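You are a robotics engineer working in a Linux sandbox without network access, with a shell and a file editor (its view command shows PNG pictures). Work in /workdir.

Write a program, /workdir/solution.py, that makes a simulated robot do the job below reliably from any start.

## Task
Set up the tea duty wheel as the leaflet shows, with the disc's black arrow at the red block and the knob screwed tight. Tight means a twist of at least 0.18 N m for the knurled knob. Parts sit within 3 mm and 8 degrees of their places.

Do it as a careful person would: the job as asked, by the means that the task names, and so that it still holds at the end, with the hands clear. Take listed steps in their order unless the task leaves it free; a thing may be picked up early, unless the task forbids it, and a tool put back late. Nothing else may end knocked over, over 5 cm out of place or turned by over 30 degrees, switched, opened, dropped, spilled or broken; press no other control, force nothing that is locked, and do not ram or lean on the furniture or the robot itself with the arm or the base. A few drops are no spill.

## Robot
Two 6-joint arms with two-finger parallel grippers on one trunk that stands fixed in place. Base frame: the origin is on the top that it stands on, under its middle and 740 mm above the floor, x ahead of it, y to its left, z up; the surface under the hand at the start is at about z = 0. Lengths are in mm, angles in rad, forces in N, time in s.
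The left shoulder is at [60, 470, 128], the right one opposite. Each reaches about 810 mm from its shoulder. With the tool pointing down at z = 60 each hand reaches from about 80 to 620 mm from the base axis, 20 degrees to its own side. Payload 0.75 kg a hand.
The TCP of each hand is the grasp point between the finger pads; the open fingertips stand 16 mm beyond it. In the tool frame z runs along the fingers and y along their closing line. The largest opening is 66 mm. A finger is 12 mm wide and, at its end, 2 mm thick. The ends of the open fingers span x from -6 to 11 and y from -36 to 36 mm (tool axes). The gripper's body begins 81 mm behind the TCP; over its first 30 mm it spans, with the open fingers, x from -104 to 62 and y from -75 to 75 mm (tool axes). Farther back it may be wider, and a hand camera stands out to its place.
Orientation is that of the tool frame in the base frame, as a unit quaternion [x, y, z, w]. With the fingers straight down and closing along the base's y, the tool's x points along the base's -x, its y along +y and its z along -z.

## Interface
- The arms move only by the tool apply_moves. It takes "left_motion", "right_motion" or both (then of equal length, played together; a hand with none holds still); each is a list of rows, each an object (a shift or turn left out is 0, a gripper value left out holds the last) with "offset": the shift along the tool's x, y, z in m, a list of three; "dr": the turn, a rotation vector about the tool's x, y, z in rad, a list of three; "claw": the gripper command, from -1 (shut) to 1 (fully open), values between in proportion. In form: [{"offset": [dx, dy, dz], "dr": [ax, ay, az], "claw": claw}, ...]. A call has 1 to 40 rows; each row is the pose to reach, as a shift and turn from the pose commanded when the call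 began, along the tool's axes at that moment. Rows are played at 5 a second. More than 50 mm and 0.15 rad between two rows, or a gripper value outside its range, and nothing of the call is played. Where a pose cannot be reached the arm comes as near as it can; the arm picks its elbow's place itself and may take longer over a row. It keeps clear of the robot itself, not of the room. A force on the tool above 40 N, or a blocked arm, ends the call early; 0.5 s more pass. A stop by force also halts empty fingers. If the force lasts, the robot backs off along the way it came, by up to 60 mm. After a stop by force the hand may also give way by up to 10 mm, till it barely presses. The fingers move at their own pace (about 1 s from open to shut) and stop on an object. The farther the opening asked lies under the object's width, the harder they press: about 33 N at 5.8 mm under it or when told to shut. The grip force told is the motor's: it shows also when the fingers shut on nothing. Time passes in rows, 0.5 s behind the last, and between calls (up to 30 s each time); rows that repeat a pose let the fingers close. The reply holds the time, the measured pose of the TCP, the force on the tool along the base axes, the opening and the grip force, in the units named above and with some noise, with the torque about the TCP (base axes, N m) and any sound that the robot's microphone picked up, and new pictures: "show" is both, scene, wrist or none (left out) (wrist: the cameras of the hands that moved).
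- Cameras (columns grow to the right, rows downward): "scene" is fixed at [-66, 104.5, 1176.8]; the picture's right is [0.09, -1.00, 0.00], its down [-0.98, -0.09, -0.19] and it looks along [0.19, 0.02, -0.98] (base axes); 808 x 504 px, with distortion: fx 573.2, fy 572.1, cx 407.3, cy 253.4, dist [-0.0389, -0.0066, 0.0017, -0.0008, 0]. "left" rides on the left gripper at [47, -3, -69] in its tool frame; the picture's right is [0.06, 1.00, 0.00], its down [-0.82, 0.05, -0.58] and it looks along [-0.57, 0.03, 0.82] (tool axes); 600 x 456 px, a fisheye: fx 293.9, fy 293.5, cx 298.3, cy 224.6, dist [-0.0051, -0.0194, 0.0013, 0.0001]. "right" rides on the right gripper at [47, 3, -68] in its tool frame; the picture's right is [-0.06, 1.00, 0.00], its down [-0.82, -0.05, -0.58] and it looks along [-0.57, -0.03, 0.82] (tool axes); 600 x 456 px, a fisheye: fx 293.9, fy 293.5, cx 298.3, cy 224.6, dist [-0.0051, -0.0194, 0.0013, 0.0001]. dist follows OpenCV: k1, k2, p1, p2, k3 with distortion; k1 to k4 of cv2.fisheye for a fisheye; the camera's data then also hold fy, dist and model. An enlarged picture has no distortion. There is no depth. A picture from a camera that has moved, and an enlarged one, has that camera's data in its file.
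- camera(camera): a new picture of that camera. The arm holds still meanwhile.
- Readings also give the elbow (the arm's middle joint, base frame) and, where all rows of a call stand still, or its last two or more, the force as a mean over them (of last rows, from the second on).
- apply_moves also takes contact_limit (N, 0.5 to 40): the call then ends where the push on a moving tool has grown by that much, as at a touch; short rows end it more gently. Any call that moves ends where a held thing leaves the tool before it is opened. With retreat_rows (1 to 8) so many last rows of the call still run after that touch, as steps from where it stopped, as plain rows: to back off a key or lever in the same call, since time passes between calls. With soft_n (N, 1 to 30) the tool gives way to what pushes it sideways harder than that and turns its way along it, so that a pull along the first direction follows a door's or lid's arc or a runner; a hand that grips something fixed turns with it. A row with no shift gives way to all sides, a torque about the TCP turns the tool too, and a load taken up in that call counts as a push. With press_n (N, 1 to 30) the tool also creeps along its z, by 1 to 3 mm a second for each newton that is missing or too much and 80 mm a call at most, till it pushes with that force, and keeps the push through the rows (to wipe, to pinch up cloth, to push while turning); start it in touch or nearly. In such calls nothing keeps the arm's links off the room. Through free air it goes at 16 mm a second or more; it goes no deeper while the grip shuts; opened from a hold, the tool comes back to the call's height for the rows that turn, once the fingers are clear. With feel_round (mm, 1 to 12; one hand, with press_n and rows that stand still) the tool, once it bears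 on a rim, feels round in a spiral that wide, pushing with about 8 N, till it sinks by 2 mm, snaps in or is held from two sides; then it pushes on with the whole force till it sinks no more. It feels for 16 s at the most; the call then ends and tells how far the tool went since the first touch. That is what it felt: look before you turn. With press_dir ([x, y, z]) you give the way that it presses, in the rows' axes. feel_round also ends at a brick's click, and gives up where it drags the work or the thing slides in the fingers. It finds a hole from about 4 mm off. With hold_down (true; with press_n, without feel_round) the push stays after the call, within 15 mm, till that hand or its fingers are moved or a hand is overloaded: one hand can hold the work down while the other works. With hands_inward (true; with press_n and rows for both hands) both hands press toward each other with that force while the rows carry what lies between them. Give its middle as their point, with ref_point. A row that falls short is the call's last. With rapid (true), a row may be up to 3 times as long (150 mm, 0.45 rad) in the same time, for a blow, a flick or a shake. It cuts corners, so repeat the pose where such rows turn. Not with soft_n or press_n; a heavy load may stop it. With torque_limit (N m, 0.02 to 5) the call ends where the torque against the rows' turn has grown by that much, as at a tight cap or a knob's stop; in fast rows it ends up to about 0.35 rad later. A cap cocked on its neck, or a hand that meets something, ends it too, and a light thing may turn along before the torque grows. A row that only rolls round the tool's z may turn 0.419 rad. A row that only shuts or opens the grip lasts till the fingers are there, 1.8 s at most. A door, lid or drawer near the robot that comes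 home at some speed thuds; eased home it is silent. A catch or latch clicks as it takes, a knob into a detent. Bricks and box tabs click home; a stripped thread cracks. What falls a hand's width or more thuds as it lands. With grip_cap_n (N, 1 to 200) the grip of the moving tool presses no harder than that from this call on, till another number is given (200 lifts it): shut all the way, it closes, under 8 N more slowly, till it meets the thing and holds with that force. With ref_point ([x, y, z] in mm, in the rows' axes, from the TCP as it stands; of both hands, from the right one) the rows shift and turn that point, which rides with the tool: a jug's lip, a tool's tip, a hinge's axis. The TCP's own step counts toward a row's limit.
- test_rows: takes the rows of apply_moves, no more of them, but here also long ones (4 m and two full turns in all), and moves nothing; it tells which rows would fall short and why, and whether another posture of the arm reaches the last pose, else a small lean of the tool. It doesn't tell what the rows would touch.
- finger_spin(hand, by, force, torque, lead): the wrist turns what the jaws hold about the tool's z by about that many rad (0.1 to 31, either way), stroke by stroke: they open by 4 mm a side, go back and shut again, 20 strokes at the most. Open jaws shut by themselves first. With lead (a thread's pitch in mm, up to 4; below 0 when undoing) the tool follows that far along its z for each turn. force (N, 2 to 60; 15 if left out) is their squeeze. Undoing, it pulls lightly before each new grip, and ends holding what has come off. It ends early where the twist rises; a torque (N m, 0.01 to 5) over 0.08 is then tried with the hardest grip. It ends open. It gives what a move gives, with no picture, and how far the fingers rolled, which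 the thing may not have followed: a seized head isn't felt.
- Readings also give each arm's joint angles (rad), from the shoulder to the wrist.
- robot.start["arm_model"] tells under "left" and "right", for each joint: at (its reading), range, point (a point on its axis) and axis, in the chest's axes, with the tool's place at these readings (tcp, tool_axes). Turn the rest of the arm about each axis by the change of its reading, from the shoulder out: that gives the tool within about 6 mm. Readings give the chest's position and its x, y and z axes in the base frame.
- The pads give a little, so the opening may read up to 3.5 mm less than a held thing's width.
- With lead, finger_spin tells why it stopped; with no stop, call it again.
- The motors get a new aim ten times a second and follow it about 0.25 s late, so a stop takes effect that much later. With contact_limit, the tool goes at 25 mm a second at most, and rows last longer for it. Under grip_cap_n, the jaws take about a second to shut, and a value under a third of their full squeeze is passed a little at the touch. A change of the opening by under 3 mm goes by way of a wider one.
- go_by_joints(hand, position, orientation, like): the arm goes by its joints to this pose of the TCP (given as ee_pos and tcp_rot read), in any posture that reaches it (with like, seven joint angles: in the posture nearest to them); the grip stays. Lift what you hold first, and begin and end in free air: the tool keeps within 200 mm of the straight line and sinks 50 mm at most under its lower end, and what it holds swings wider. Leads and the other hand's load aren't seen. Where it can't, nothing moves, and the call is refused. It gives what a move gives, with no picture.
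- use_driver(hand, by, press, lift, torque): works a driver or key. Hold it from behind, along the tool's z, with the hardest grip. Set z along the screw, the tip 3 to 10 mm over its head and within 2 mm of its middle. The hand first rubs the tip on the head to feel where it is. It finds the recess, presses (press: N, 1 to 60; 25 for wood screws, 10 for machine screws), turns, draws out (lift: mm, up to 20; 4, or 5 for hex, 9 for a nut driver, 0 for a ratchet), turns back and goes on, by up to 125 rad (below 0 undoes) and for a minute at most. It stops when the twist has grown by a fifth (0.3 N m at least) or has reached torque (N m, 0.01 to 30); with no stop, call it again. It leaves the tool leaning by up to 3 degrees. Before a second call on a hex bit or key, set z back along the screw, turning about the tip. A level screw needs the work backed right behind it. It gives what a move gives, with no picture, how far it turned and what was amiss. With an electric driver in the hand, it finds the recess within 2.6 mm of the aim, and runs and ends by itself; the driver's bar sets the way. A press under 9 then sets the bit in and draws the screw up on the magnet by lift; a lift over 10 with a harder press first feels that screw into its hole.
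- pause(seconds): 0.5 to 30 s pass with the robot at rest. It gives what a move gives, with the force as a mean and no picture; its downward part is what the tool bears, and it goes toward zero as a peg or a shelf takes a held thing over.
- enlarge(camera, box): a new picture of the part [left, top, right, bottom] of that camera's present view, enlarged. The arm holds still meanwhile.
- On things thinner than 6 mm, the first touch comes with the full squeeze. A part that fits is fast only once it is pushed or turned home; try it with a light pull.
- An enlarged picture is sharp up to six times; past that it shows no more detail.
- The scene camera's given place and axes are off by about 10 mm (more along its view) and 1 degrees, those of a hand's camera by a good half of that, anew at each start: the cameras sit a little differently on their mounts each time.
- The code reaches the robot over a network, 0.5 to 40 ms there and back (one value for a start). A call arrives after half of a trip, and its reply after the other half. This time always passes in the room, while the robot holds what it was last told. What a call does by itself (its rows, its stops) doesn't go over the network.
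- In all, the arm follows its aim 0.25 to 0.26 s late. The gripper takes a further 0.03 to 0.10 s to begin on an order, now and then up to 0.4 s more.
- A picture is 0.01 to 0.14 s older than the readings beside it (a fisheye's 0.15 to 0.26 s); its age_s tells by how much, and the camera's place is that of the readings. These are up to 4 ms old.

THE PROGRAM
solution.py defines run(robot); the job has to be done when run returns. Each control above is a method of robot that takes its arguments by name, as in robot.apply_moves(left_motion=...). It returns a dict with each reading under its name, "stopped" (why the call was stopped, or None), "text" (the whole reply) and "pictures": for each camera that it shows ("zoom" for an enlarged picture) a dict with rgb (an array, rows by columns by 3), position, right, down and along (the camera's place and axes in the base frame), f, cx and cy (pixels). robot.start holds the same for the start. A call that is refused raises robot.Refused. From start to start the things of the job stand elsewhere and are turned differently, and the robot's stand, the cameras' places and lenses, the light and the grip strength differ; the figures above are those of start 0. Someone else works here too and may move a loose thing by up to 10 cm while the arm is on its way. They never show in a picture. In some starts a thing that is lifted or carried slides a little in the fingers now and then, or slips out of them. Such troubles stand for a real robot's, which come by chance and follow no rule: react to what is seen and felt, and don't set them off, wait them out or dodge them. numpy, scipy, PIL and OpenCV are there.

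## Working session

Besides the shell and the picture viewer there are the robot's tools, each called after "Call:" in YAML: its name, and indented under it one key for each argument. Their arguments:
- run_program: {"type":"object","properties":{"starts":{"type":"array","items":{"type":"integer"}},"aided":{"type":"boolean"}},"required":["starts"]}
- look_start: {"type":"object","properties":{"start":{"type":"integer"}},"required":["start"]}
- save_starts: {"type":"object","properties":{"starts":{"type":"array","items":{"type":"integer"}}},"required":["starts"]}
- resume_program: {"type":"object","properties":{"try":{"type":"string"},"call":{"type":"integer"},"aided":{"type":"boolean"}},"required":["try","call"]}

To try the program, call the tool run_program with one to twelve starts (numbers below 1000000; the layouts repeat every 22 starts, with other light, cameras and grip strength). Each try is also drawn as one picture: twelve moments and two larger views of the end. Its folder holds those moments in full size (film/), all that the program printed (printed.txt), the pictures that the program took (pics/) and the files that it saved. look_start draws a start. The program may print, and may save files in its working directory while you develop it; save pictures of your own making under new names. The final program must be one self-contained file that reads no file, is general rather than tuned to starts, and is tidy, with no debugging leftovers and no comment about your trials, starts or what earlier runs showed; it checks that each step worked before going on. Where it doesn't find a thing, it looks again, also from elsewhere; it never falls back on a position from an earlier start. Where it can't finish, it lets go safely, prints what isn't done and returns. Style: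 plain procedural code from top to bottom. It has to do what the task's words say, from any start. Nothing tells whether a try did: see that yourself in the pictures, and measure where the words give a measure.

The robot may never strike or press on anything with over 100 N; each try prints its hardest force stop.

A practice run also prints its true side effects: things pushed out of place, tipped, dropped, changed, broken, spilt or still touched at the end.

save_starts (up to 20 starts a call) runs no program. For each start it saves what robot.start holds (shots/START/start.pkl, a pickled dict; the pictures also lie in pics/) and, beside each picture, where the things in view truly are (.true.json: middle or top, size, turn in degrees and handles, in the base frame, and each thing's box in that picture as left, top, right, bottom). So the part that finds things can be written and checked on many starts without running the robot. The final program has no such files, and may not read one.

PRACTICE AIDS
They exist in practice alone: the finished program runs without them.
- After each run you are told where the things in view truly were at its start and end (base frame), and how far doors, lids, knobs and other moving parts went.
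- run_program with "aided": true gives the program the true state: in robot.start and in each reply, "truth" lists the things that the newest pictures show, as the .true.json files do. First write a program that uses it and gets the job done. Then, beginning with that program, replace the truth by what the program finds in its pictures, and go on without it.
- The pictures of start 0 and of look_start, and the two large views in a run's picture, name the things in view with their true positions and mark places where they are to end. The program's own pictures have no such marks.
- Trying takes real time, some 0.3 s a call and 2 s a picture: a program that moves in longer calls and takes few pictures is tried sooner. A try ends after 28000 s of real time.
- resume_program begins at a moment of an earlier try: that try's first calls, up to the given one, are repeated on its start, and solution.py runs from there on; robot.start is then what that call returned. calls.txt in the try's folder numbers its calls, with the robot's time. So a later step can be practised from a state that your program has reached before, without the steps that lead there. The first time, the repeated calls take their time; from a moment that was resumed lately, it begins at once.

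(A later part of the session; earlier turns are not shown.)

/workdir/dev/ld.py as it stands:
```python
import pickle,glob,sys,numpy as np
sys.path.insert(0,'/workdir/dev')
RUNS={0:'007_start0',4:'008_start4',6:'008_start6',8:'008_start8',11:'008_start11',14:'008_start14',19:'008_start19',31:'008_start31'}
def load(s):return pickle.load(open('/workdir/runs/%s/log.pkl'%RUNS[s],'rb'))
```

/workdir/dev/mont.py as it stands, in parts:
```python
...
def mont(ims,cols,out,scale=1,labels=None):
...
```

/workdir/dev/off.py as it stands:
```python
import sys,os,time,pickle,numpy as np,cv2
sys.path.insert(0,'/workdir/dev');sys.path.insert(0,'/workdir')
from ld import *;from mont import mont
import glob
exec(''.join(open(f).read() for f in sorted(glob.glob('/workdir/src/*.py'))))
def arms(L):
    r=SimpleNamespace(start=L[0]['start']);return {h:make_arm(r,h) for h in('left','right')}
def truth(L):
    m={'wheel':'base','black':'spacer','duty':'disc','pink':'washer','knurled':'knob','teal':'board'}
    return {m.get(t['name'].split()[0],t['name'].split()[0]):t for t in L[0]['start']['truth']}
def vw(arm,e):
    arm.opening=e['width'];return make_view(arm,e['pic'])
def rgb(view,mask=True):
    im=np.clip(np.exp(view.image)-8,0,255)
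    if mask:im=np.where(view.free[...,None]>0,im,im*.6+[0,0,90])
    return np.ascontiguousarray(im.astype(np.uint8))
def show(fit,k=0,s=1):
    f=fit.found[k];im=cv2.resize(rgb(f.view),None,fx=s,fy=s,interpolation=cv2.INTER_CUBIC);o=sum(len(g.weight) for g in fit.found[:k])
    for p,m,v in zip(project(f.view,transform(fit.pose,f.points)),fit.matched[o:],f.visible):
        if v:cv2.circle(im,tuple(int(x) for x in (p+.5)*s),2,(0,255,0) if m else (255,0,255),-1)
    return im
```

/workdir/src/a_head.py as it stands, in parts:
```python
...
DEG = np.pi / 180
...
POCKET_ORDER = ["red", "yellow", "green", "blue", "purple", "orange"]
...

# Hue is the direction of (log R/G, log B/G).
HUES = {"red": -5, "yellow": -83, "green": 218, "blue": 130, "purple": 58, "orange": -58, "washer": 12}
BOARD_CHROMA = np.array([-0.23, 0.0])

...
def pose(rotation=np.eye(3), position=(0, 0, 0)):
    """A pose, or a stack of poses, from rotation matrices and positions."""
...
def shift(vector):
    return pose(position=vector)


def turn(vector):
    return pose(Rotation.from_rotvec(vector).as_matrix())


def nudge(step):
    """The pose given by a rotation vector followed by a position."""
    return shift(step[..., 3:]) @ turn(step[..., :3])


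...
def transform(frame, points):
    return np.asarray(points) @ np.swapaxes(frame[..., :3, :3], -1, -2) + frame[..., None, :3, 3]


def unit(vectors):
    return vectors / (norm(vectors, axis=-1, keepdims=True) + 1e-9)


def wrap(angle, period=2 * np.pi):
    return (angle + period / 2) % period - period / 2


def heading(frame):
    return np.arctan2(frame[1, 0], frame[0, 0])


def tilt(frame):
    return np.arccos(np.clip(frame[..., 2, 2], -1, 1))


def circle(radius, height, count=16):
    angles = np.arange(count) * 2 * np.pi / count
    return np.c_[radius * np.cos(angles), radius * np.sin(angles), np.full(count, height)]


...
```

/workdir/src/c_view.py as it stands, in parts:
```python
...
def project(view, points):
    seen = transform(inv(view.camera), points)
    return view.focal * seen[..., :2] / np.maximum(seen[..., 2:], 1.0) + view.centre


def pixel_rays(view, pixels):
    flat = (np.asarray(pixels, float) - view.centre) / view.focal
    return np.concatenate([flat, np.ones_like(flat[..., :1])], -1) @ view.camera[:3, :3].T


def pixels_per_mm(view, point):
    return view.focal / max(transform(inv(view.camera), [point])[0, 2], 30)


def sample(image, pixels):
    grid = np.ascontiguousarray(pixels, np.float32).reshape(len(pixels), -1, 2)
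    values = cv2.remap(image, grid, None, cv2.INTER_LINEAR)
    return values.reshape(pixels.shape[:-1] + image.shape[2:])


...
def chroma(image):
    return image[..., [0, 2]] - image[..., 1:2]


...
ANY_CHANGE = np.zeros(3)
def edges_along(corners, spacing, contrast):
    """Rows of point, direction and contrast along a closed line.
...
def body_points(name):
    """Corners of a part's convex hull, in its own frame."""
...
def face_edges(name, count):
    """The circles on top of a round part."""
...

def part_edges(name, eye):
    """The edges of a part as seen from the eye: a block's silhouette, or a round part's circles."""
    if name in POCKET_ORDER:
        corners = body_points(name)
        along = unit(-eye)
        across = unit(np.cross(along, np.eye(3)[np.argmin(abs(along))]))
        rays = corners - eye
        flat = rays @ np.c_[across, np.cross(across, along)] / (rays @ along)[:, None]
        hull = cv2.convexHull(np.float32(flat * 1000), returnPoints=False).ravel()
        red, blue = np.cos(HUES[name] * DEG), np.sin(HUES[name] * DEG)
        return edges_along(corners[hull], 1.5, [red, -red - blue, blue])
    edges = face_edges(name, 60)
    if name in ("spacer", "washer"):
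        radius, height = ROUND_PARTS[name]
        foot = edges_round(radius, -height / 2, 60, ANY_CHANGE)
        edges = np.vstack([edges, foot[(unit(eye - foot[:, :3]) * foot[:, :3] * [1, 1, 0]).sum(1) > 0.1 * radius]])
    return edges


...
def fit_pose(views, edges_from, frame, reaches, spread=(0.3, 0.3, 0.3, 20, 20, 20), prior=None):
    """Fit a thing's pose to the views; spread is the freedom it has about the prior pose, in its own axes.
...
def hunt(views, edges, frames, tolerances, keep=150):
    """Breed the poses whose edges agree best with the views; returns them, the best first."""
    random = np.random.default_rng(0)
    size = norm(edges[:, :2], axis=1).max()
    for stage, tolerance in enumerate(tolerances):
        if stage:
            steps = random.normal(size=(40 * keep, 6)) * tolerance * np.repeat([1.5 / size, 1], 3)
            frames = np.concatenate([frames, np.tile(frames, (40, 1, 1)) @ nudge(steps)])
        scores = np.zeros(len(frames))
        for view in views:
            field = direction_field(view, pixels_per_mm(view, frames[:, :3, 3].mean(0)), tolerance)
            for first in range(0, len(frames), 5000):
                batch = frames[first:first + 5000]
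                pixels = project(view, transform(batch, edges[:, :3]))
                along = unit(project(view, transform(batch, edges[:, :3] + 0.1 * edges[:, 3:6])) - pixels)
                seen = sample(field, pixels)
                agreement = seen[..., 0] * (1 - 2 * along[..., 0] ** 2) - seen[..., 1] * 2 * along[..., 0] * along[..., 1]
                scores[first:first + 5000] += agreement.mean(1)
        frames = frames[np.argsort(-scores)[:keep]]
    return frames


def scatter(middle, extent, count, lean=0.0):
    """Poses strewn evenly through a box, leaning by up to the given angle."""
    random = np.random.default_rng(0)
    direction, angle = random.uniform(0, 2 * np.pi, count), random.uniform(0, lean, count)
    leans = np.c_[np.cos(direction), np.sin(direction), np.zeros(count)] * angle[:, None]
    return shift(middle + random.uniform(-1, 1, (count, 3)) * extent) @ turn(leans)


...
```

View /workdir/pics/m.png

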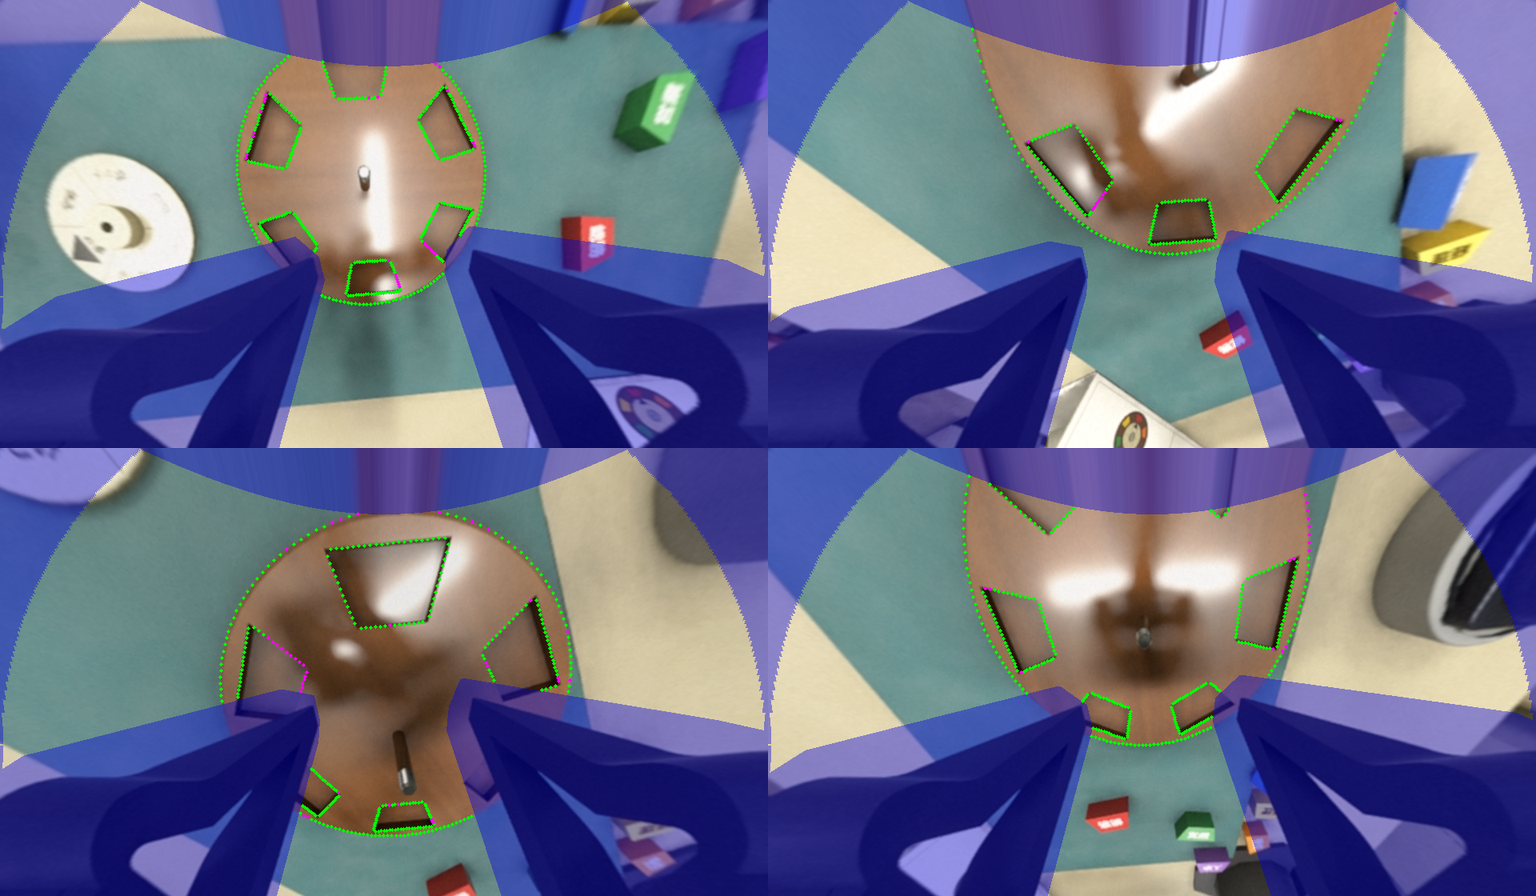

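```bash
cd /workdir
cat > src/d_find.py <<'E'
# ---------------------------------------------------------------- finding the parts

LEAST_SATURATION = {"red": 0.35, "yellow": 0.6, "green": 0.36, "blue": 0.42, "purple": 0.3, "orange": 0.85, "washer": 0.3}


def has_colour(colours, name):
    """Where these chroma values have the hue of the named part."""
    hue = np.arctan2(colours[..., 1], colours[..., 0])
    return (norm(colours, axis=-1) > LEAST_SATURATION[name]) & (abs(wrap(hue - HUES[name] * DEG)) < 22 * DEG)


def colour_patch(view, name, near):
    """The border pixels of the patch of this colour that is nearest to a point, or None."""
    scale = pixels_per_mm(view, near)
    mask = has_colour(chroma(cv2.GaussianBlur(view.image, (0, 0), 1)) - view.cast, name) & (view.free > 0)
    mask = cv2.morphologyEx(np.uint8(mask), cv2.MORPH_OPEN, np.ones((2 * int(0.4 * scale) + 3,) * 2))
    borders = [border[:, 0] for border in cv2.findContours(mask, cv2.RETR_EXTERNAL, cv2.CHAIN_APPROX_NONE)[0]
               if cv2.contourArea(border) > 150 * scale ** 2]
    aim = project(view, [near])[0]
    return max(borders, default=None,
               key=lambda border: cv2.contourArea(border) * np.exp(-(norm(border.mean(0) - aim) / scale / 40) ** 2))


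def match_silhouettes(views, name, near):
    """Poses of a block whose silhouettes fit the coloured patches, the best first."""
    patches = [(view, colour_patch(view, name, near)) for view in views]
    patches = [(view, border) for view, border in patches if border is not None]
    if not patches:
        return []
    directions, corners = circle(1, 0, 32)[:, :2].T, body_points(name)
    normal, pull, outlines = 1e-3 * np.eye(3), 1e-3 * near, []
    for view, border in patches:
        ray = unit(pixel_rays(view, border.mean(0)))
        across = np.eye(3) - np.outer(ray, ray)
        normal, pull = normal + across, pull + across @ view.camera[:3, 3]
        extreme = border[np.argmax(border @ directions, 0)]
        clear = cv2.erode(view.free, np.ones((7, 7)), borderValue=0)[extreme[:, 1], extreme[:, 0]] > 0
        outlines.append((view, (border @ directions).max(0), clear, pixels_per_mm(view, near)))

    def errors(frames):
        points, result = transform(frames, corners), []
        for view, extent, clear, scale in outlines:
            excess = ((project(view, points) @ directions).max(1) - extent) / scale
            result.append(np.where(clear, excess, np.minimum(excess, 0)))
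        return np.hstack(result)

    turns = turn(np.outer([0, 22, 45, 67], Z) * DEG)[:, None] @ pose(Rotation.create_group("O").as_matrix())
    frames = shift(np.linalg.solve(normal, pull)) @ turns.reshape(-1, 4, 4)
    for softness in np.geomspace(8, 1, 16):
        error = errors(frames)
        jacobian = np.stack([errors(frames @ nudge(1e-3 * step)) - error for step in np.eye(6)], 1) / 1e-3
        weighted = jacobian / (1 + (error / softness) ** 2)[:, None]
        damped = weighted @ jacobian.transpose(0, 2, 1) + np.diag([200, 200, 200, 0.1, 0.1, 0.1])
        frames = frames @ nudge(-np.linalg.solve(damped, weighted @ error[..., None])[..., 0])
    return frames[np.argsort(np.log1p(errors(frames) ** 2).sum(1))]


def distinct(frames, name, count):
    """The first few of these poses that put the part's body in clearly different places."""
    chosen, bodies = [], []
    for frame in frames:
        body = transform(frame, body_points(name))
        if all(norm(body[:, None] - other, axis=2).min(1).max() > 4 for other in bodies) and len(chosen) < count:
            chosen.append(frame)
            bodies.append(body)
    return chosen


def lettering(views, name, frame):
    """The share of a block's top face that is not in its colour; None if no view shows that face."""
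    grid = np.array([[x, y, BLOCK_HEIGHT / 2] for x, y in product(np.linspace(-14, 14, 20), np.linspace(-8, 8, 12))])
    facing = [unit(view.camera[:3, 3] - transform(frame, grid).mean(0)) @ frame[:3, 2] for view in views]
    view = views[np.argmax(facing)]
    pixels = project(view, transform(frame, grid))
    seen = sample(view.free, pixels) > 0
    if max(facing) < 0.08 or seen.mean() < 0.5:
        return None
    values = sample(view.image, pixels)[seen]
    return np.mean(norm(values - np.median(values, 0), axis=1) > 0.6)


def label_side_out(views, name, frame):
    """A block's outline fits either way up; this is the way with the label on its top face."""
    flipped = frame @ turn(Y * np.pi)
    if frame[2, 2] < flipped[2, 2]:
        frame, flipped = flipped, frame
    top, bottom = lettering(views, name, frame), lettering(views, name, flipped)
    if top is not None:
        return frame if top > 0.1 else flipped
    return flipped if bottom is not None and bottom > 0.1 else frame


def fit_part(views, name, near, extent=(14, 14, 22)):
    """The best fit of a part somewhere near a point, in any orientation; None if nothing fits well."""
    def edges_from(eye):
        return part_edges(name, eye)

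    if name in POCKET_ORDER:
        frames = [label_side_out(views, name, frame) for frame in distinct(match_silhouettes(views, name, near), name, 3)]
    else:
        leans = (0, 0.3) if name == "disc" else (0, 0.6, 1.1)
        frames = np.concatenate([scatter(near, extent, 12000, lean) for lean in leans])
        frames = distinct(hunt(views, face_edges(name, 20), frames, (1.8, 1.2, 0.8, 0.5)), name, 3)
    fits = [fit_pose(views, edges_from, frame, (2.5, 1.5, 1, 0.7)) for frame in frames]
    return max(fits, key=lambda fit: fit.share, default=None)


E
cat > /tmp/t4.py <<'E'
from off import *
C=pickle.load(open('dev/cal.pkl','rb'));NM={'black':'spacer','duty':'disc','pink':'washer','knurled':'knob'}
OUT=[];ims=[];lab=[]
for s in RUNS:
    L=load(s);A=arms(L);T=truth(L)
    for h,a in A.items():
        if (s,h)==(19,'right'):continue
        a.offsets,a.mount,b=C[s,h];a.calibrated=True
        P={e['tag']:e for e in L if e['kind']=='pic' and e['h']==h}
        sh=np.array([60,470*a.sign,0]);tb=np.array(T['base']['centre']);da=np.arctan2(*(b[:3,3]-sh)[1::-1])-np.arctan2(*(tb-sh)[1::-1])
        W=shift(sh)@turn(Z*da)@shift(-sh)
        for tag in P:
            if not tag.endswith('zoom'):continue
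            n0=tag.split()[0];n=NM.get(n0,n0);vs=[vw(a,P[n0+' zoom']),vw(a,P[n0+' far'])]
            c=transform(W,[T[n]['centre']])[0];t=time.time()
            f=fit_part(vs,n,np.r_[c[:2]+[5,-4],22])
            if f is None:print(s,n,'NONE');continue
            print(s,n,(f.pose[:3,3]-c).round(1),'tilt',round(tilt(f.pose)/DEG,1),T[n]['tilt'],'yaw',round(wrap(heading(f.pose)-da-T[n]['yaw']*DEG)/DEG,1) if n in POCKET_ORDER else '','sh %.2f'%f.share,f.count,round(time.time()-t,1),lettering(vs,n,f.pose) if n in POCKET_ORDER else '')
            OUT.append((s,h,n,f.pose,f.share));
            if f.share<.7 or n not in POCKET_ORDER:ims.append(show(f));lab.append('%d %s %.2f'%(s,n,f.share))
pickle.dump(OUT,open('dev/parts.pkl','wb'))
mont(ims,8,'pics/m.png',.4,lab)
E
./py /tmp/t4.py
```

```text
0 red [ 1.1 -1.9 -1.8] tilt 11.4 0 yaw 0.3 sh 0.82 208 0.3 0.30416666666666664
0 yellow [-1.8 -2.7 -1.6] tilt 12.2 0 yaw 0.4 sh 0.75 191 0.2 0.48333333333333334
0 green [ 0.2 -1.4  0. ] tilt 0.7 0 yaw 0.5 sh 0.80 202 0.2 0.3
0 blue [-2.6 -2.8 -7.6] tilt 86.2 90 yaw 121.0 sh 0.52 120 0.2 None
0 purple [-0.6 -1.8  0.5] tilt 6.2 0 yaw 0.0 sh 0.78 198 0.2 0.3416666666666667
0 orange [  23.3  -22.2 -115. ] tilt 85.6 0 yaw 105.9 sh 0.33 83 0.2 0.31666666666666665
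0 spacer [ 2.2 -0.2  2.6] tilt 1.6 0 yaw  sh 0.80 163 0.9 
0 disc [ 1.9  1.4 -1.5] tilt 0.6 0 yaw  sh 0.88 364 1.2 
0 washer [ 0.8 -0.9  2.7] tilt 1.1 0 yaw  sh 0.85 180 0.9 
0 knob [ 1.5 -0.3  1. ] tilt 0.9 0 yaw  sh 0.78 140 0.9 
4 red [-1.2  0.4 -0.3] tilt 0.9 0 yaw 0.4 sh 0.77 196 0.2 0.2916666666666667
4 yellow [-1.9 -0.4  0.3] tilt 0.9 0 yaw 0.8 sh 0.69 175 0.2 0.225
4 green [-1.5  1.4  0.5] tilt 0.8 0 yaw 0.7 sh 0.83 210 0.2 0.275
4 blue [-2.  -3.3 -4.4] tilt 10.4 0 yaw -0.2 sh 0.66 168 0.2 0.20833333333333334
4 purple [-2.   1.1 -0.2] tilt 0.9 0 yaw 1.0 sh 0.81 205 0.2 0.30416666666666664
4 orange [  49.3   20.5 -148.6] tilt 83.1 0 yaw 5.5 sh 0.38 103 0.2 None
4 spacer [ 5.9  1.7 -0.9] tilt 3.9 0 yaw  sh 0.85 181 0.9 
4 disc [ 4.   3.  -1.3] tilt 0.9 0 yaw  sh 0.86 351 1.1 
4 washer [ 4.5 -0.5  3. ] tilt 1.6 0 yaw  sh 0.87 182 1.0 
4 knob [3.9 0.6 0.9] tilt 0.7 0 yaw  sh 0.70 126 0.9 
6 red [ 2.4 -2.3 -0.6] tilt 1.4 0 yaw -0.8 sh 0.77 196 0.2 0.26666666666666666
6 yellow [ 3.7 -1.4 -1. ] tilt 0.1 0 yaw -0.5 sh 0.81 207 0.2 0.44583333333333336
6 green [ 3.9 -3.  -1.4] tilt 1.6 0 yaw -0.9 sh 0.70 178 0.2 0.2375
6 blue [ 2.7 -1.4 -0.4] tilt 0.8 0 yaw -0.2 sh 0.82 209 0.2 0.26666666666666666
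6 purple [ 4.7 -2.9 -1. ] tilt 0.6 0 yaw -0.2 sh 0.88 224 0.2 0.19583333333333333
6 orange [ 16.3  -7.9 -84.2] tilt 19.2 0 yaw 103.2 sh 0.28 72 0.2 0.24166666666666667
6 spacer [ 0.7 -0.1  1.6] tilt 0.9 0 yaw  sh 0.84 176 0.9 
6 disc [ 1.2  0.4 -0.9] tilt 0.4 0 yaw  sh 0.89 365 1.1 
6 washer [ 0.   0.1 -0.5] tilt 1.3 0 yaw  sh 0.96 207 0.8 
6 knob [  7.   11.2 -13.6] tilt 81.9 46 yaw  sh 0.91 163 0.8 
8 red [ 0.9 -0.2 -0.2] tilt 1.7 0 yaw -0.7 sh 0.85 216 0.2 0.2875
8 yellow [ 0.4 -0.3  0.5] tilt 2.8 0 yaw -0.2 sh 0.56 143 0.2 0.49166666666666664
8 green [ 0.5 -1.9 -0.2] tilt 12.8 0 yaw -0.1 sh 0.81 207 0.2 0.275
8 blue [ 0.8 -0.8  0.3] tilt 16.5 15 yaw -0.4 sh 0.78 174 0.2 0.26666666666666666
8 purple [ 2.  -1.5 -1.6] tilt 11.3 0 yaw -0.4 sh 0.74 187 0.2 0.38333333333333336
8 orange [-1.7 -2.7 -2.8] tilt 73.9 0 yaw -23.9 sh 0.61 156 0.2 0.275
8 spacer [ 4.  -0.8  1.6] tilt 1.8 0 yaw  sh 0.74 145 0.8 
8 disc [ 3.2  1.8 -0.7] tilt 0.5 0 yaw  sh 0.79 328 1.0 
8 washer [ 0.  -1.7 -1.9] tilt 0.2 0 yaw  sh 0.87 194 0.8 
8 knob [ 4.2 -0.1  1.7] tilt 0.3 0 yaw  sh 0.73 131 0.9 
11 red [ 0.5 -3.6  0.3] tilt 1.1 0 yaw 0.2 sh 0.87 220 0.2 0.2875
11 yellow [2.8 3.8 8.3] tilt 81.1 0 yaw 70.2 sh 0.50 132 0.2 None
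11 green [ 0.7 -3.4  0.3] tilt 1.9 0 yaw 1.0 sh 0.81 205 0.2 0.3
11 blue [ 0.8 -4.2 -1.4] tilt 1.5 0 yaw -0.0 sh 0.78 199 0.2 0.29583333333333334
11 purple [-0.9 -3.3  1.5] tilt 21.1 21 yaw 1.1 sh 0.76 194 0.2 0.3875
11 orange [ 2.1 -1.1 -1.3] tilt 80.3 22 yaw 38.2 sh 0.43 109 0.2 0.17083333333333334
11 spacer [ 1.8 -0.8  0.2] tilt 30.8 33 yaw  sh 0.64 145 0.9 
11 disc [1.8 1.5 0.9] tilt 0.0 0 yaw  sh 0.76 311 1.1 
11 washer [ 2.4 -1.9 -0.2] tilt 2.0 0 yaw  sh 0.93 200 0.8 
11 knob [2.9 1.1 0.3] tilt 1.7 0 yaw  sh 0.66 118 0.8 
14 red [-0.1  1.7 -2. ] tilt 0.0 0 yaw -0.4 sh 0.86 218 0.2 0.2791666666666667
14 yellow [-1.   0.5  0.3] tilt 17.7 19 yaw -0.4 sh 0.68 173 0.2 0.5083333333333333
14 green [ 0.1  1.5 -3.1] tilt 0.3 0 yaw 0.1 sh 0.74 189 0.2 0.30416666666666664
14 blue [-1.   0.9 -1. ] tilt 1.2 0 yaw -0.1 sh 0.82 209 0.2 0.2708333333333333
14 purple [-1.6  1.5 -2.5] tilt 0.5 0 yaw -0.2 sh 0.90 229 0.2 0.3375
14 orange [ -0.2   0.4 -51.1] tilt 79.5 0 yaw 141.8 sh 0.45 122 0.2 None
14 spacer [ 0.5 -0.6  0.4] tilt 1.9 0 yaw  sh 0.91 181 0.9 
14 disc [0.8 0.2 0.9] tilt 0.6 0 yaw  sh 0.63 256 1.0 
14 washer [0.3 0.2 1.6] tilt 2.1 0 yaw  sh 0.79 166 0.8 
14 knob [ 1.2 -0.9  4.3] tilt 51.5 51 yaw  sh 0.69 125 0.9 
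19 red [ 3.1 -1.2 -1.2] tilt 8.9 0 yaw -0.4 sh 0.63 161 0.2 0.2875
19 yellow [ 2.1  0.1 -0.7] tilt 0.5 0 yaw -0.4 sh 0.80 202 0.2 0.525
19 green [ 2.3 -0.5 -0.4] tilt 0.4 0 yaw -0.4 sh 0.84 214 0.2 0.30833333333333335
19 blue [ 1.3 -0.6 -0.7] tilt 36.5 35 yaw 0.4 sh 0.81 206 0.2 0.32083333333333336
19 purple [-0.9  0.8 -2.6] tilt 16.5 0 yaw -0.7 sh 0.77 196 0.2 0.0
19 orange [ -2.9  11.5 -11.2] tilt 99.6 0 yaw -140.6 sh 0.43 108 0.2 None
31 red [ 0.4 -2.3 -0.9] tilt 1.2 0 yaw -0.8 sh 0.82 208 0.3 0.3333333333333333
31 yellow [ 2.7 -1.7 -2.8] tilt 5.8 0 yaw -1.5 sh 0.73 186 0.3 0.7666666666666667
31 green [ 1.2 -2.2 -2.2] tilt 6.1 0 yaw -1.3 sh 0.85 215 0.3 0.2875
31 blue [-0.6 -3.5 -3.2] tilt 12.2 0 yaw -0.3 sh 0.72 184 0.2 0.38333333333333336
31 purple [ 1.4 -1.5 -3. ] tilt 1.1 0 yaw -0.6 sh 0.84 213 0.2 0.3625
31 orange [ 0.2 -1.4 -4.7] tilt 6.1 0 yaw -0.8 sh 0.64 163 0.2 0.31666666666666665
31 disc [ 2.3  0.7 -0.5] tilt 0.6 0 yaw  sh 0.81 332 1.1 
31 washer [ 1.4 -1.6  5.3] tilt 4.0 0 yaw  sh 0.87 167 0.8 
31 knob [ 2.9 -0.3  0.4] tilt 0.3 0 yaw  sh 0.81 145 0.9 
```

View /workdir/pics/m.png

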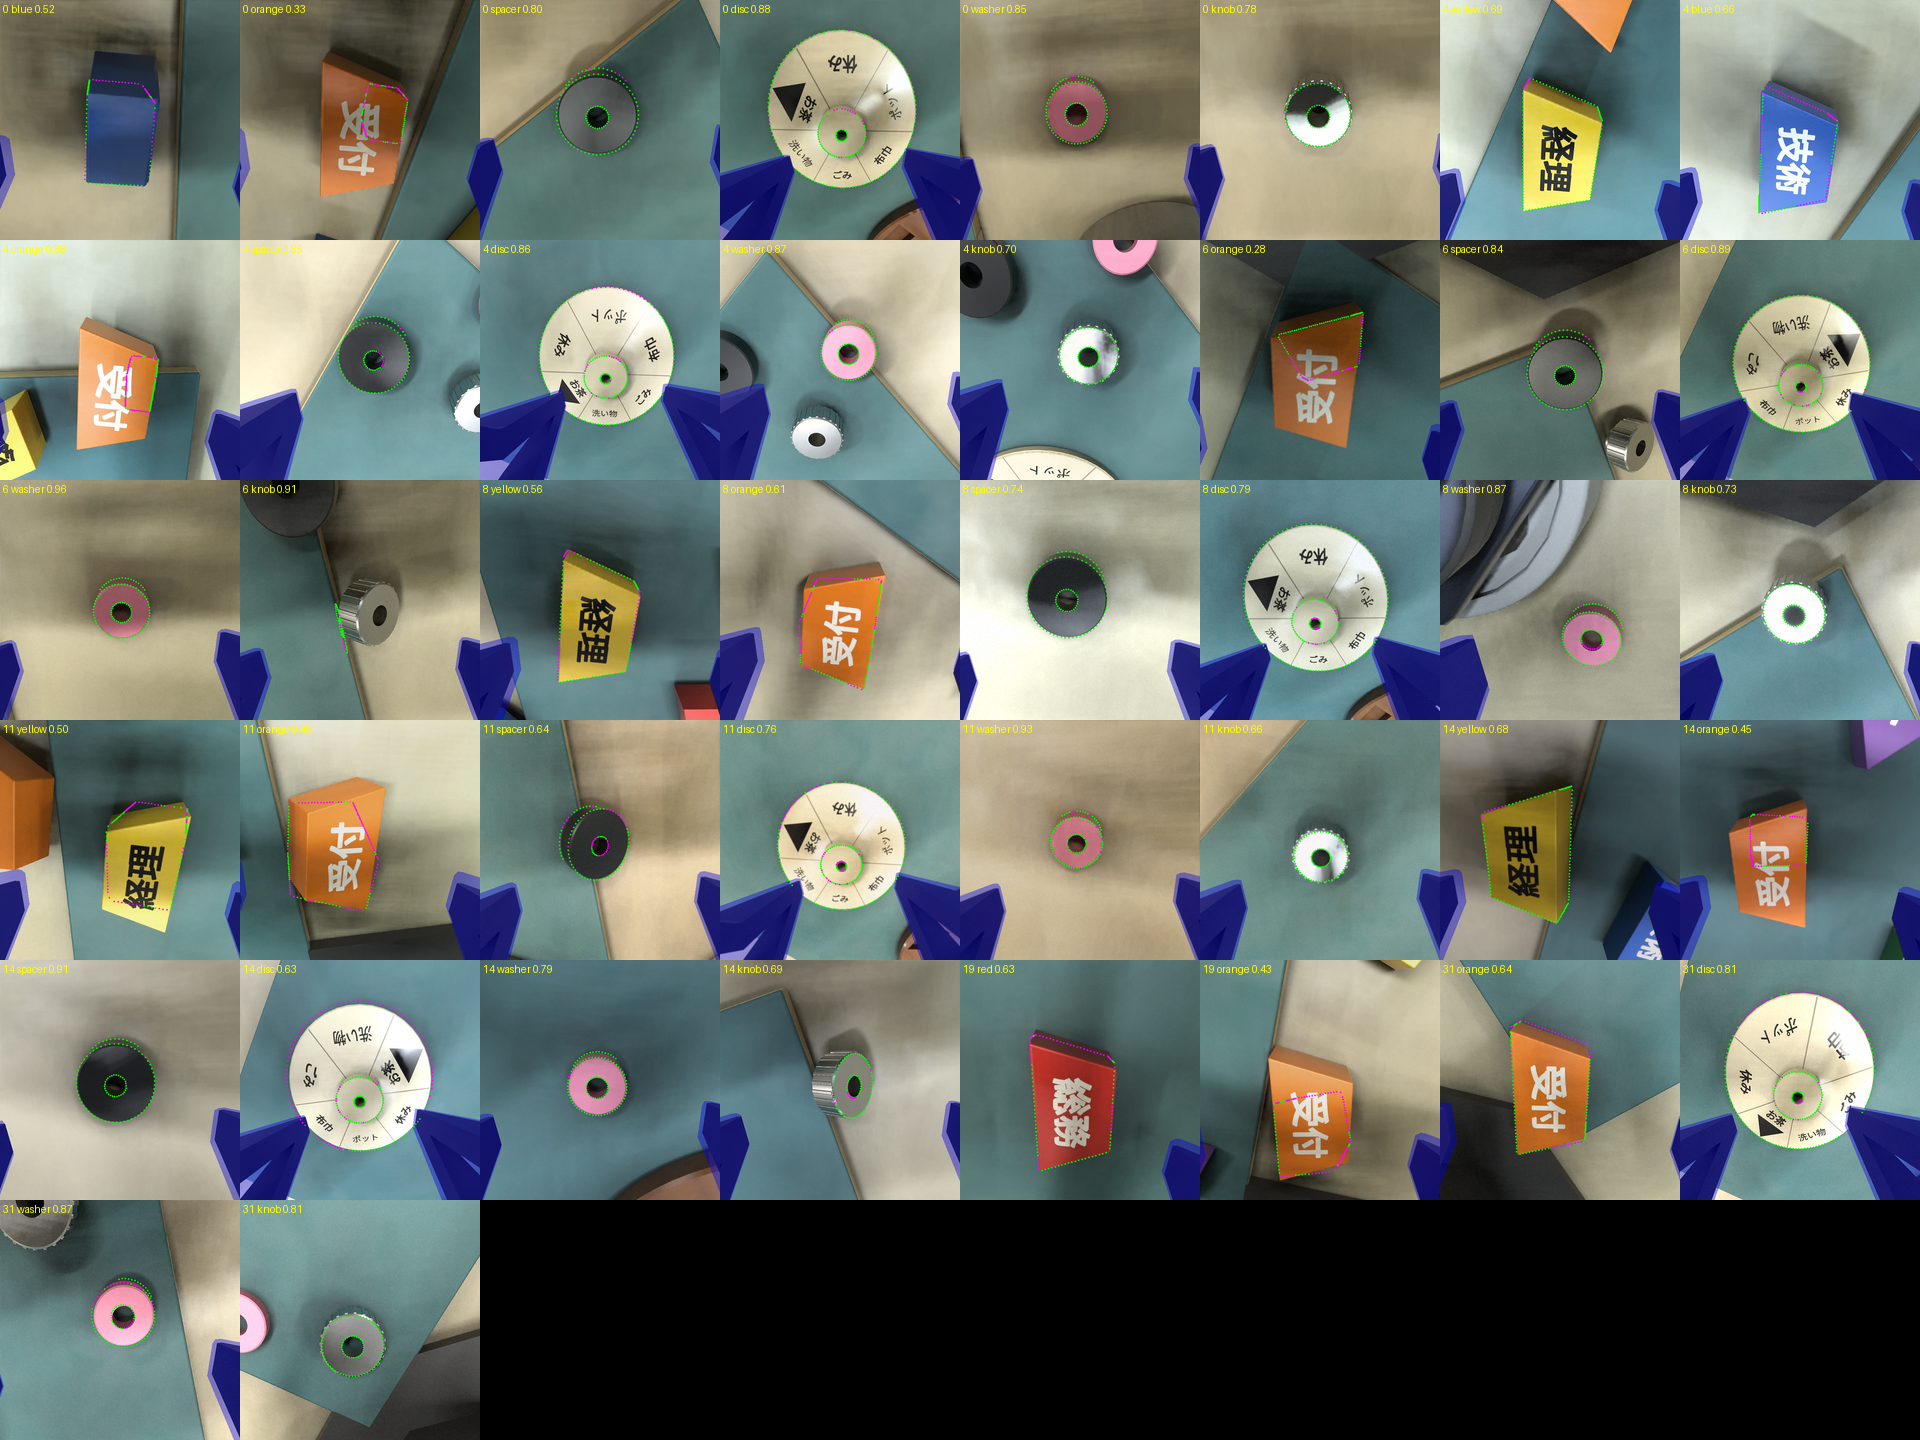

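```bash
cd /workdir; cat > /tmp/t5.py <<'E'
from off import *
import matplotlib;matplotlib.use('Agg');import matplotlib.pyplot as plt
E
./py /tmp/t5.py 2>&1 | tail -1; cat > /tmp/t5.py <<'E'
from off import *
C=pickle.load(open('dev/cal.pkl','rb'))
H={n:[] for n in POCKET_ORDER+['washer','base','bg']}
for s in RUNS:
    L=load(s);A=arms(L);T=truth(L)
    for h,a in A.items():
        if (s,h)==(19,'right'):continue
        a.offsets,a.mount,b=C[s,h];a.calibrated=True
        sh=np.array([60,470*a.sign,0]);tb=np.array(T['base']['centre']);da=np.arctan2(*(b[:3,3]-sh)[1::-1])-np.arctan2(*(tb-sh)[1::-1]);W=shift(sh)@turn(Z*da)@shift(-sh)
        for e in L:
            if e['kind']!='pic' or e['h']!=h:continue
            n=e['tag'].split()[0].replace('pink','washer')
            if n in H and e['tag'].endswith(('zoom','far')):
                v=vw(a,e);c=transform(W,[T[n]['centre']])[0];p=project(v,[c])[0];k=pixels_per_mm(v,c)
                im=chroma(cv2.GaussianBlur(v.image,(0,0),1));yy,xx=np.mgrid[:im.shape[0],:im.shape[1]];d=np.hypot(xx-p[0],yy-p[1])/k
                col=im[(d<(18 if n!='washer' else 11))];H[n].append(col[np.random.choice(len(col),1500)])
                col=im[(d>36)&(d<42)&(v.free>0)];H['bg'].append(col[np.random.choice(len(col),200)])
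            if e['tag']=='cal':
                v=vw(a,e);P=transform(b,circle(50,0,60));P=np.vstack([P,transform(b,circle(99,0,60))]);px=project(v,P);H['base'].append(chroma(sample(cv2.GaussianBlur(v.image,(0,0),1),px))[sample(v.free,px)>0])
W=np.full((900,1000,3),255,np.uint8);f=lambda c:(int(400+c[0]*300),int(350-c[1]*250))
col=dict(red=(255,0,0),yellow=(200,200,0),green=(0,170,0),blue=(0,0,255),purple=(140,0,200),orange=(255,140,0),washer=(255,130,200),base=(80,40,0),bg=(120,120,120))
for g in np.arange(-2,2.1,.5):cv2.line(W,f((g,-3)),f((g,3)),(220,220,220) if g else (0,0,0));cv2.line(W,f((-3,g)),f((3,g)),(220,220,220) if g else (0,0,0))
for n in H:
    X_=np.vstack(H[n]);X_=X_[np.random.choice(len(X_),6000)]
    for c in X_:cv2.circle(W,f(c),1,col[n],-1)
cv2.imwrite('pics/m.png',W[...,::-1])
E
./py /tmp/t5.py
```

```text
ModuleNotFoundError: No module named 'matplotlib'
```

View /workdir/pics/m.png

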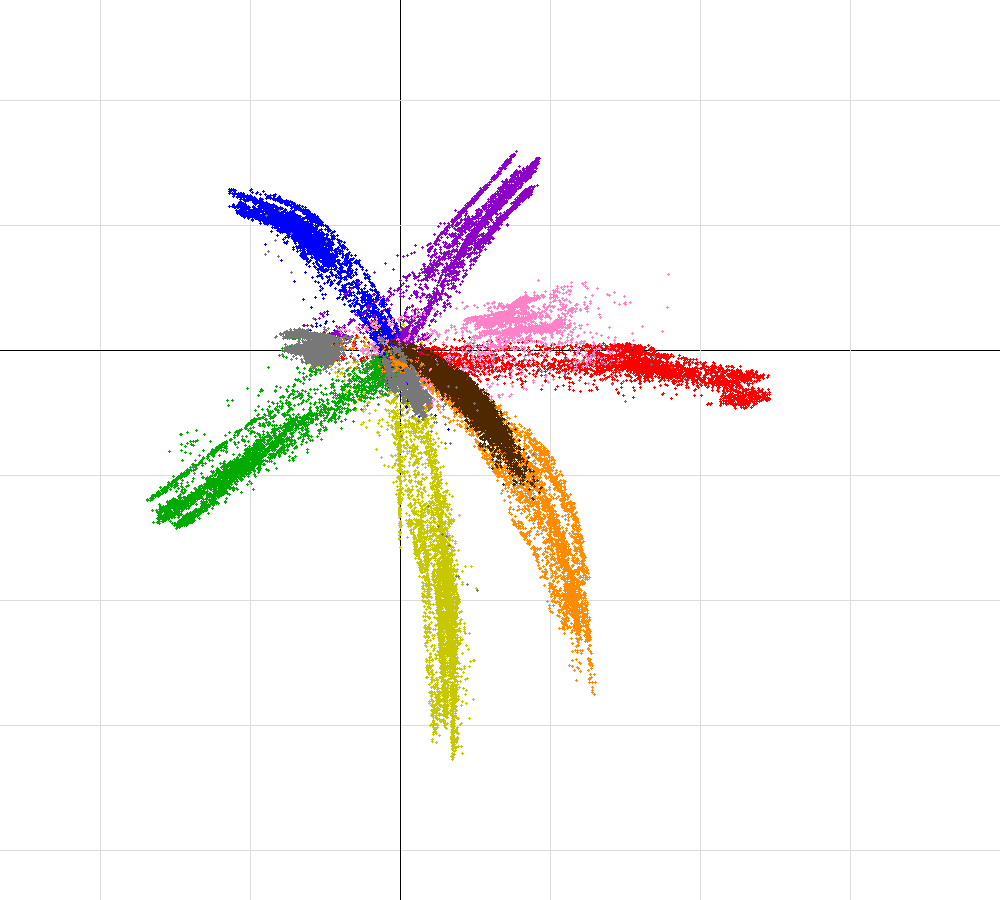

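```bash
cd /workdir; python3 - <<'E'
import re
s=open('src/a_head.py').read()
s=s.replace('''# Hue is the direction of (log R/G, log B/G).
HUES = {"red": -5, "yellow": -83, "green": 218, "blue": 130, "purple": 58, "orange": -58, "washer": 12}
''','''# Colours in the chroma plane (log R/G, log B/G): hue and its tolerance in degrees, and the least saturation.
COLOURS = {"red": (-6, 16, 0.25), "yellow": (-85, 15, 0.42), "green": (219, 18, 0.3), "blue": (130, 19, 0.25),
           "purple": (60, 22, 0.2), "orange": (-54, 15, 0.42), "washer": (18, 18, 0.2)}
WOOD_SATURATION = 0.75
''')
open('src/a_head.py','w').write(s)
s=open('src/c_view.py').read()
a=s.index('def part_edges');b=s.index('    edges = face_edges(name, 60)')
s=s[:a]+'''def block_edges(name, eye):
    """A block's silhouette, and the edges between its top and the sides that the eye sees."""
    corners = body_points(name)
    along = unit(-eye)
    across = unit(np.cross(along, np.eye(3)[np.argmin(abs(along))]))
    rays = corners - eye
    flat = rays @ np.c_[across, np.cross(across, along)] / (rays @ along)[:, None]
    hull = cv2.convexHull(np.float32(flat * 1000), returnPoints=False).ravel()
    red, blue = np.cos(COLOURS[name][0] * DEG), np.sin(COLOURS[name][0] * DEG)
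    top = edges_along(corners[:4], 1.5, ANY_CHANGE)
    sight = unit(eye - top[:, :3])
    inner = (sight[:, 2] > 0.08) & ((sight * np.cross(top[:, 3:6], Z)).sum(1) > 0.08)
    return np.vstack([edges_along(corners[hull], 1.5, [red, -red - blue, blue]), top[inner]])


def part_edges(name, eye):
    """The edges of a part that show from the eye, in the part's frame."""
    if name in POCKET_ORDER:
        return block_edges(name, eye)
'''+s[b:]
open('src/c_view.py','w').write(s)
s=open('src/d_find.py').read()
a=s.index('LEAST_SAT');b=s.index('def colour_patch')
s=s[:a]+'''def has_colour(colours, name, saturation=0.0):
    """Where these chroma values have the colour of the named part."""
    hue, tolerance, least = COLOURS[name]
    off_hue = wrap(np.arctan2(colours[..., 1], colours[..., 0]) - hue * DEG)
    return (norm(colours, axis=-1) > np.maximum(least, saturation)) & (abs(off_hue) < tolerance * DEG)


'''+s[b:]
s=s.replace('def colour_patch(view, name, near):','def colour_patch(view, name, near, saturation):').replace('- view.cast, name) & (view','- view.cast, name, saturation) & (view')
s=s.replace('def match_silhouettes(views, name, near):','def match_silhouettes(views, name, near, saturation):').replace('colour_patch(view, name, near))','colour_patch(view, name, near, saturation))')
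s=s.replace('''        frames = [label_side_out(views, name, frame) for frame in distinct(match_silhouettes(views, name, near), name, 3)]
''','''        frames = [label_side_out(views, name, frame) for saturation in ((0, WOOD_SATURATION) if name == "orange" else (0,))
                  for frame in distinct(match_silhouettes(views, name, near, saturation), name, 4)]
''')
s=s.replace('''    return max(fits, key=lambda fit: fit.share, default=None)''','''    upright = [fit for fit in fits if name in POCKET_ORDER or tilt(fit.pose) < 68 * DEG]
    return max(upright, key=lambda fit: fit.share, default=None)''')
open('src/d_find.py','w').write(s)
s=open('src/c_view.py').read()
s=s.replace('''        scores = np.zeros(len(frames))
''','''            frames = frames[tilt(frames) < 65 * DEG]
        scores = np.zeros(len(frames))
''')
open('src/c_view.py','w').write(s)
E
sed -i 's/if f.share<.7 or n not in POCKET_ORDER:/if f.share<.74 or abs(tilt(f.pose)\/DEG-T[n]["tilt"])>4:/; s/^            print(s,n,(f/            if f.share<.74 or abs(tilt(f.pose)\/DEG-T[n]["tilt"])>4:print(s,n,(f/; s/mont(ims,8,.pics\/m.png.,.4/mont(ims,6,"pics\/m.png",.5/' /tmp/t4.py; ./py /tmp/t4.py
```

```text
0 red [ 1.1 -1.9 -1.8] tilt 11.4 0 yaw 0.4 sh 0.81 207 0.5 0.30416666666666664
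0 purple [ 0.3 -1.5 -0.7] tilt 6.7 0 yaw 0.1 sh 0.81 222 0.4 0.3541666666666667
4 purple [ 1.1  1.  -1.5] tilt 23.5 0 yaw 1.4 sh 0.57 159 0.4 0.35
4 orange [-1.5  0.9  0.4] tilt 167.1 0 yaw -178.5 sh 0.65 165 0.9 None
4 knob [3.9 0.6 0.9] tilt 0.7 0 yaw  sh 0.70 126 1.1 
6 green [ 3.9 -3.  -1.4] tilt 1.6 0 yaw -0.9 sh 0.69 202 0.3 0.23333333333333334
6 orange [ 4.6 -1.  -0.1] tilt 0.1 0 yaw -0.5 sh 0.71 210 0.7 0.16666666666666666
8 yellow [0.1 0.  1.2] tilt 2.6 0 yaw -0.8 sh 0.70 206 0.4 0.45416666666666666
8 green [ 0.7 -0.7  0.2] tilt 0.8 0 yaw -0.0 sh 0.73 216 0.4 0.24583333333333332
8 purple [ 2.  -1.5 -1.6] tilt 11.2 0 yaw -0.4 sh 0.74 187 0.3 0.38333333333333336
8 spacer [ 4.  -0.8  1.6] tilt 1.8 0 yaw  sh 0.74 145 1.2 
8 knob [ 4.2 -0.1  1.7] tilt 0.3 0 yaw  sh 0.73 131 1.3 
11 blue [ 1.7 -5.9 -2.6] tilt 11.2 0 yaw 0.4 sh 0.70 177 0.3 0.30833333333333335
11 spacer [ 1.8 -0.8  0.2] tilt 30.8 33 yaw  sh 0.64 145 0.9 
11 knob [2.9 1.1 0.3] tilt 1.7 0 yaw  sh 0.66 118 1.0 
14 green [ 0.1  1.5 -3.1] tilt 0.1 0 yaw 0.1 sh 0.71 208 0.3 0.3125
14 orange [-0.6  0.8 -1.1] tilt 10.0 0 yaw 0.7 sh 0.77 196 0.5 0.42916666666666664
14 disc [0.8 0.2 0.9] tilt 0.6 0 yaw  sh 0.63 256 1.5 
14 knob [ 1.2 -0.8  4. ] tilt 51.8 51 yaw  sh 0.72 130 1.2 
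19 purple [-0.9  0.8 -2.5] tilt 16.5 0 yaw -0.7 sh 0.78 197 0.3 0.0
31 blue [ 1.7 -3.3 -1.7] tilt 11.0 0 yaw 0.6 sh 0.77 226 0.3 0.3458333333333333
31 orange [ 0.7 -0.2 -5.9] tilt 2.0 0 yaw -1.1 sh 0.62 183 0.7 0.30416666666666664
```

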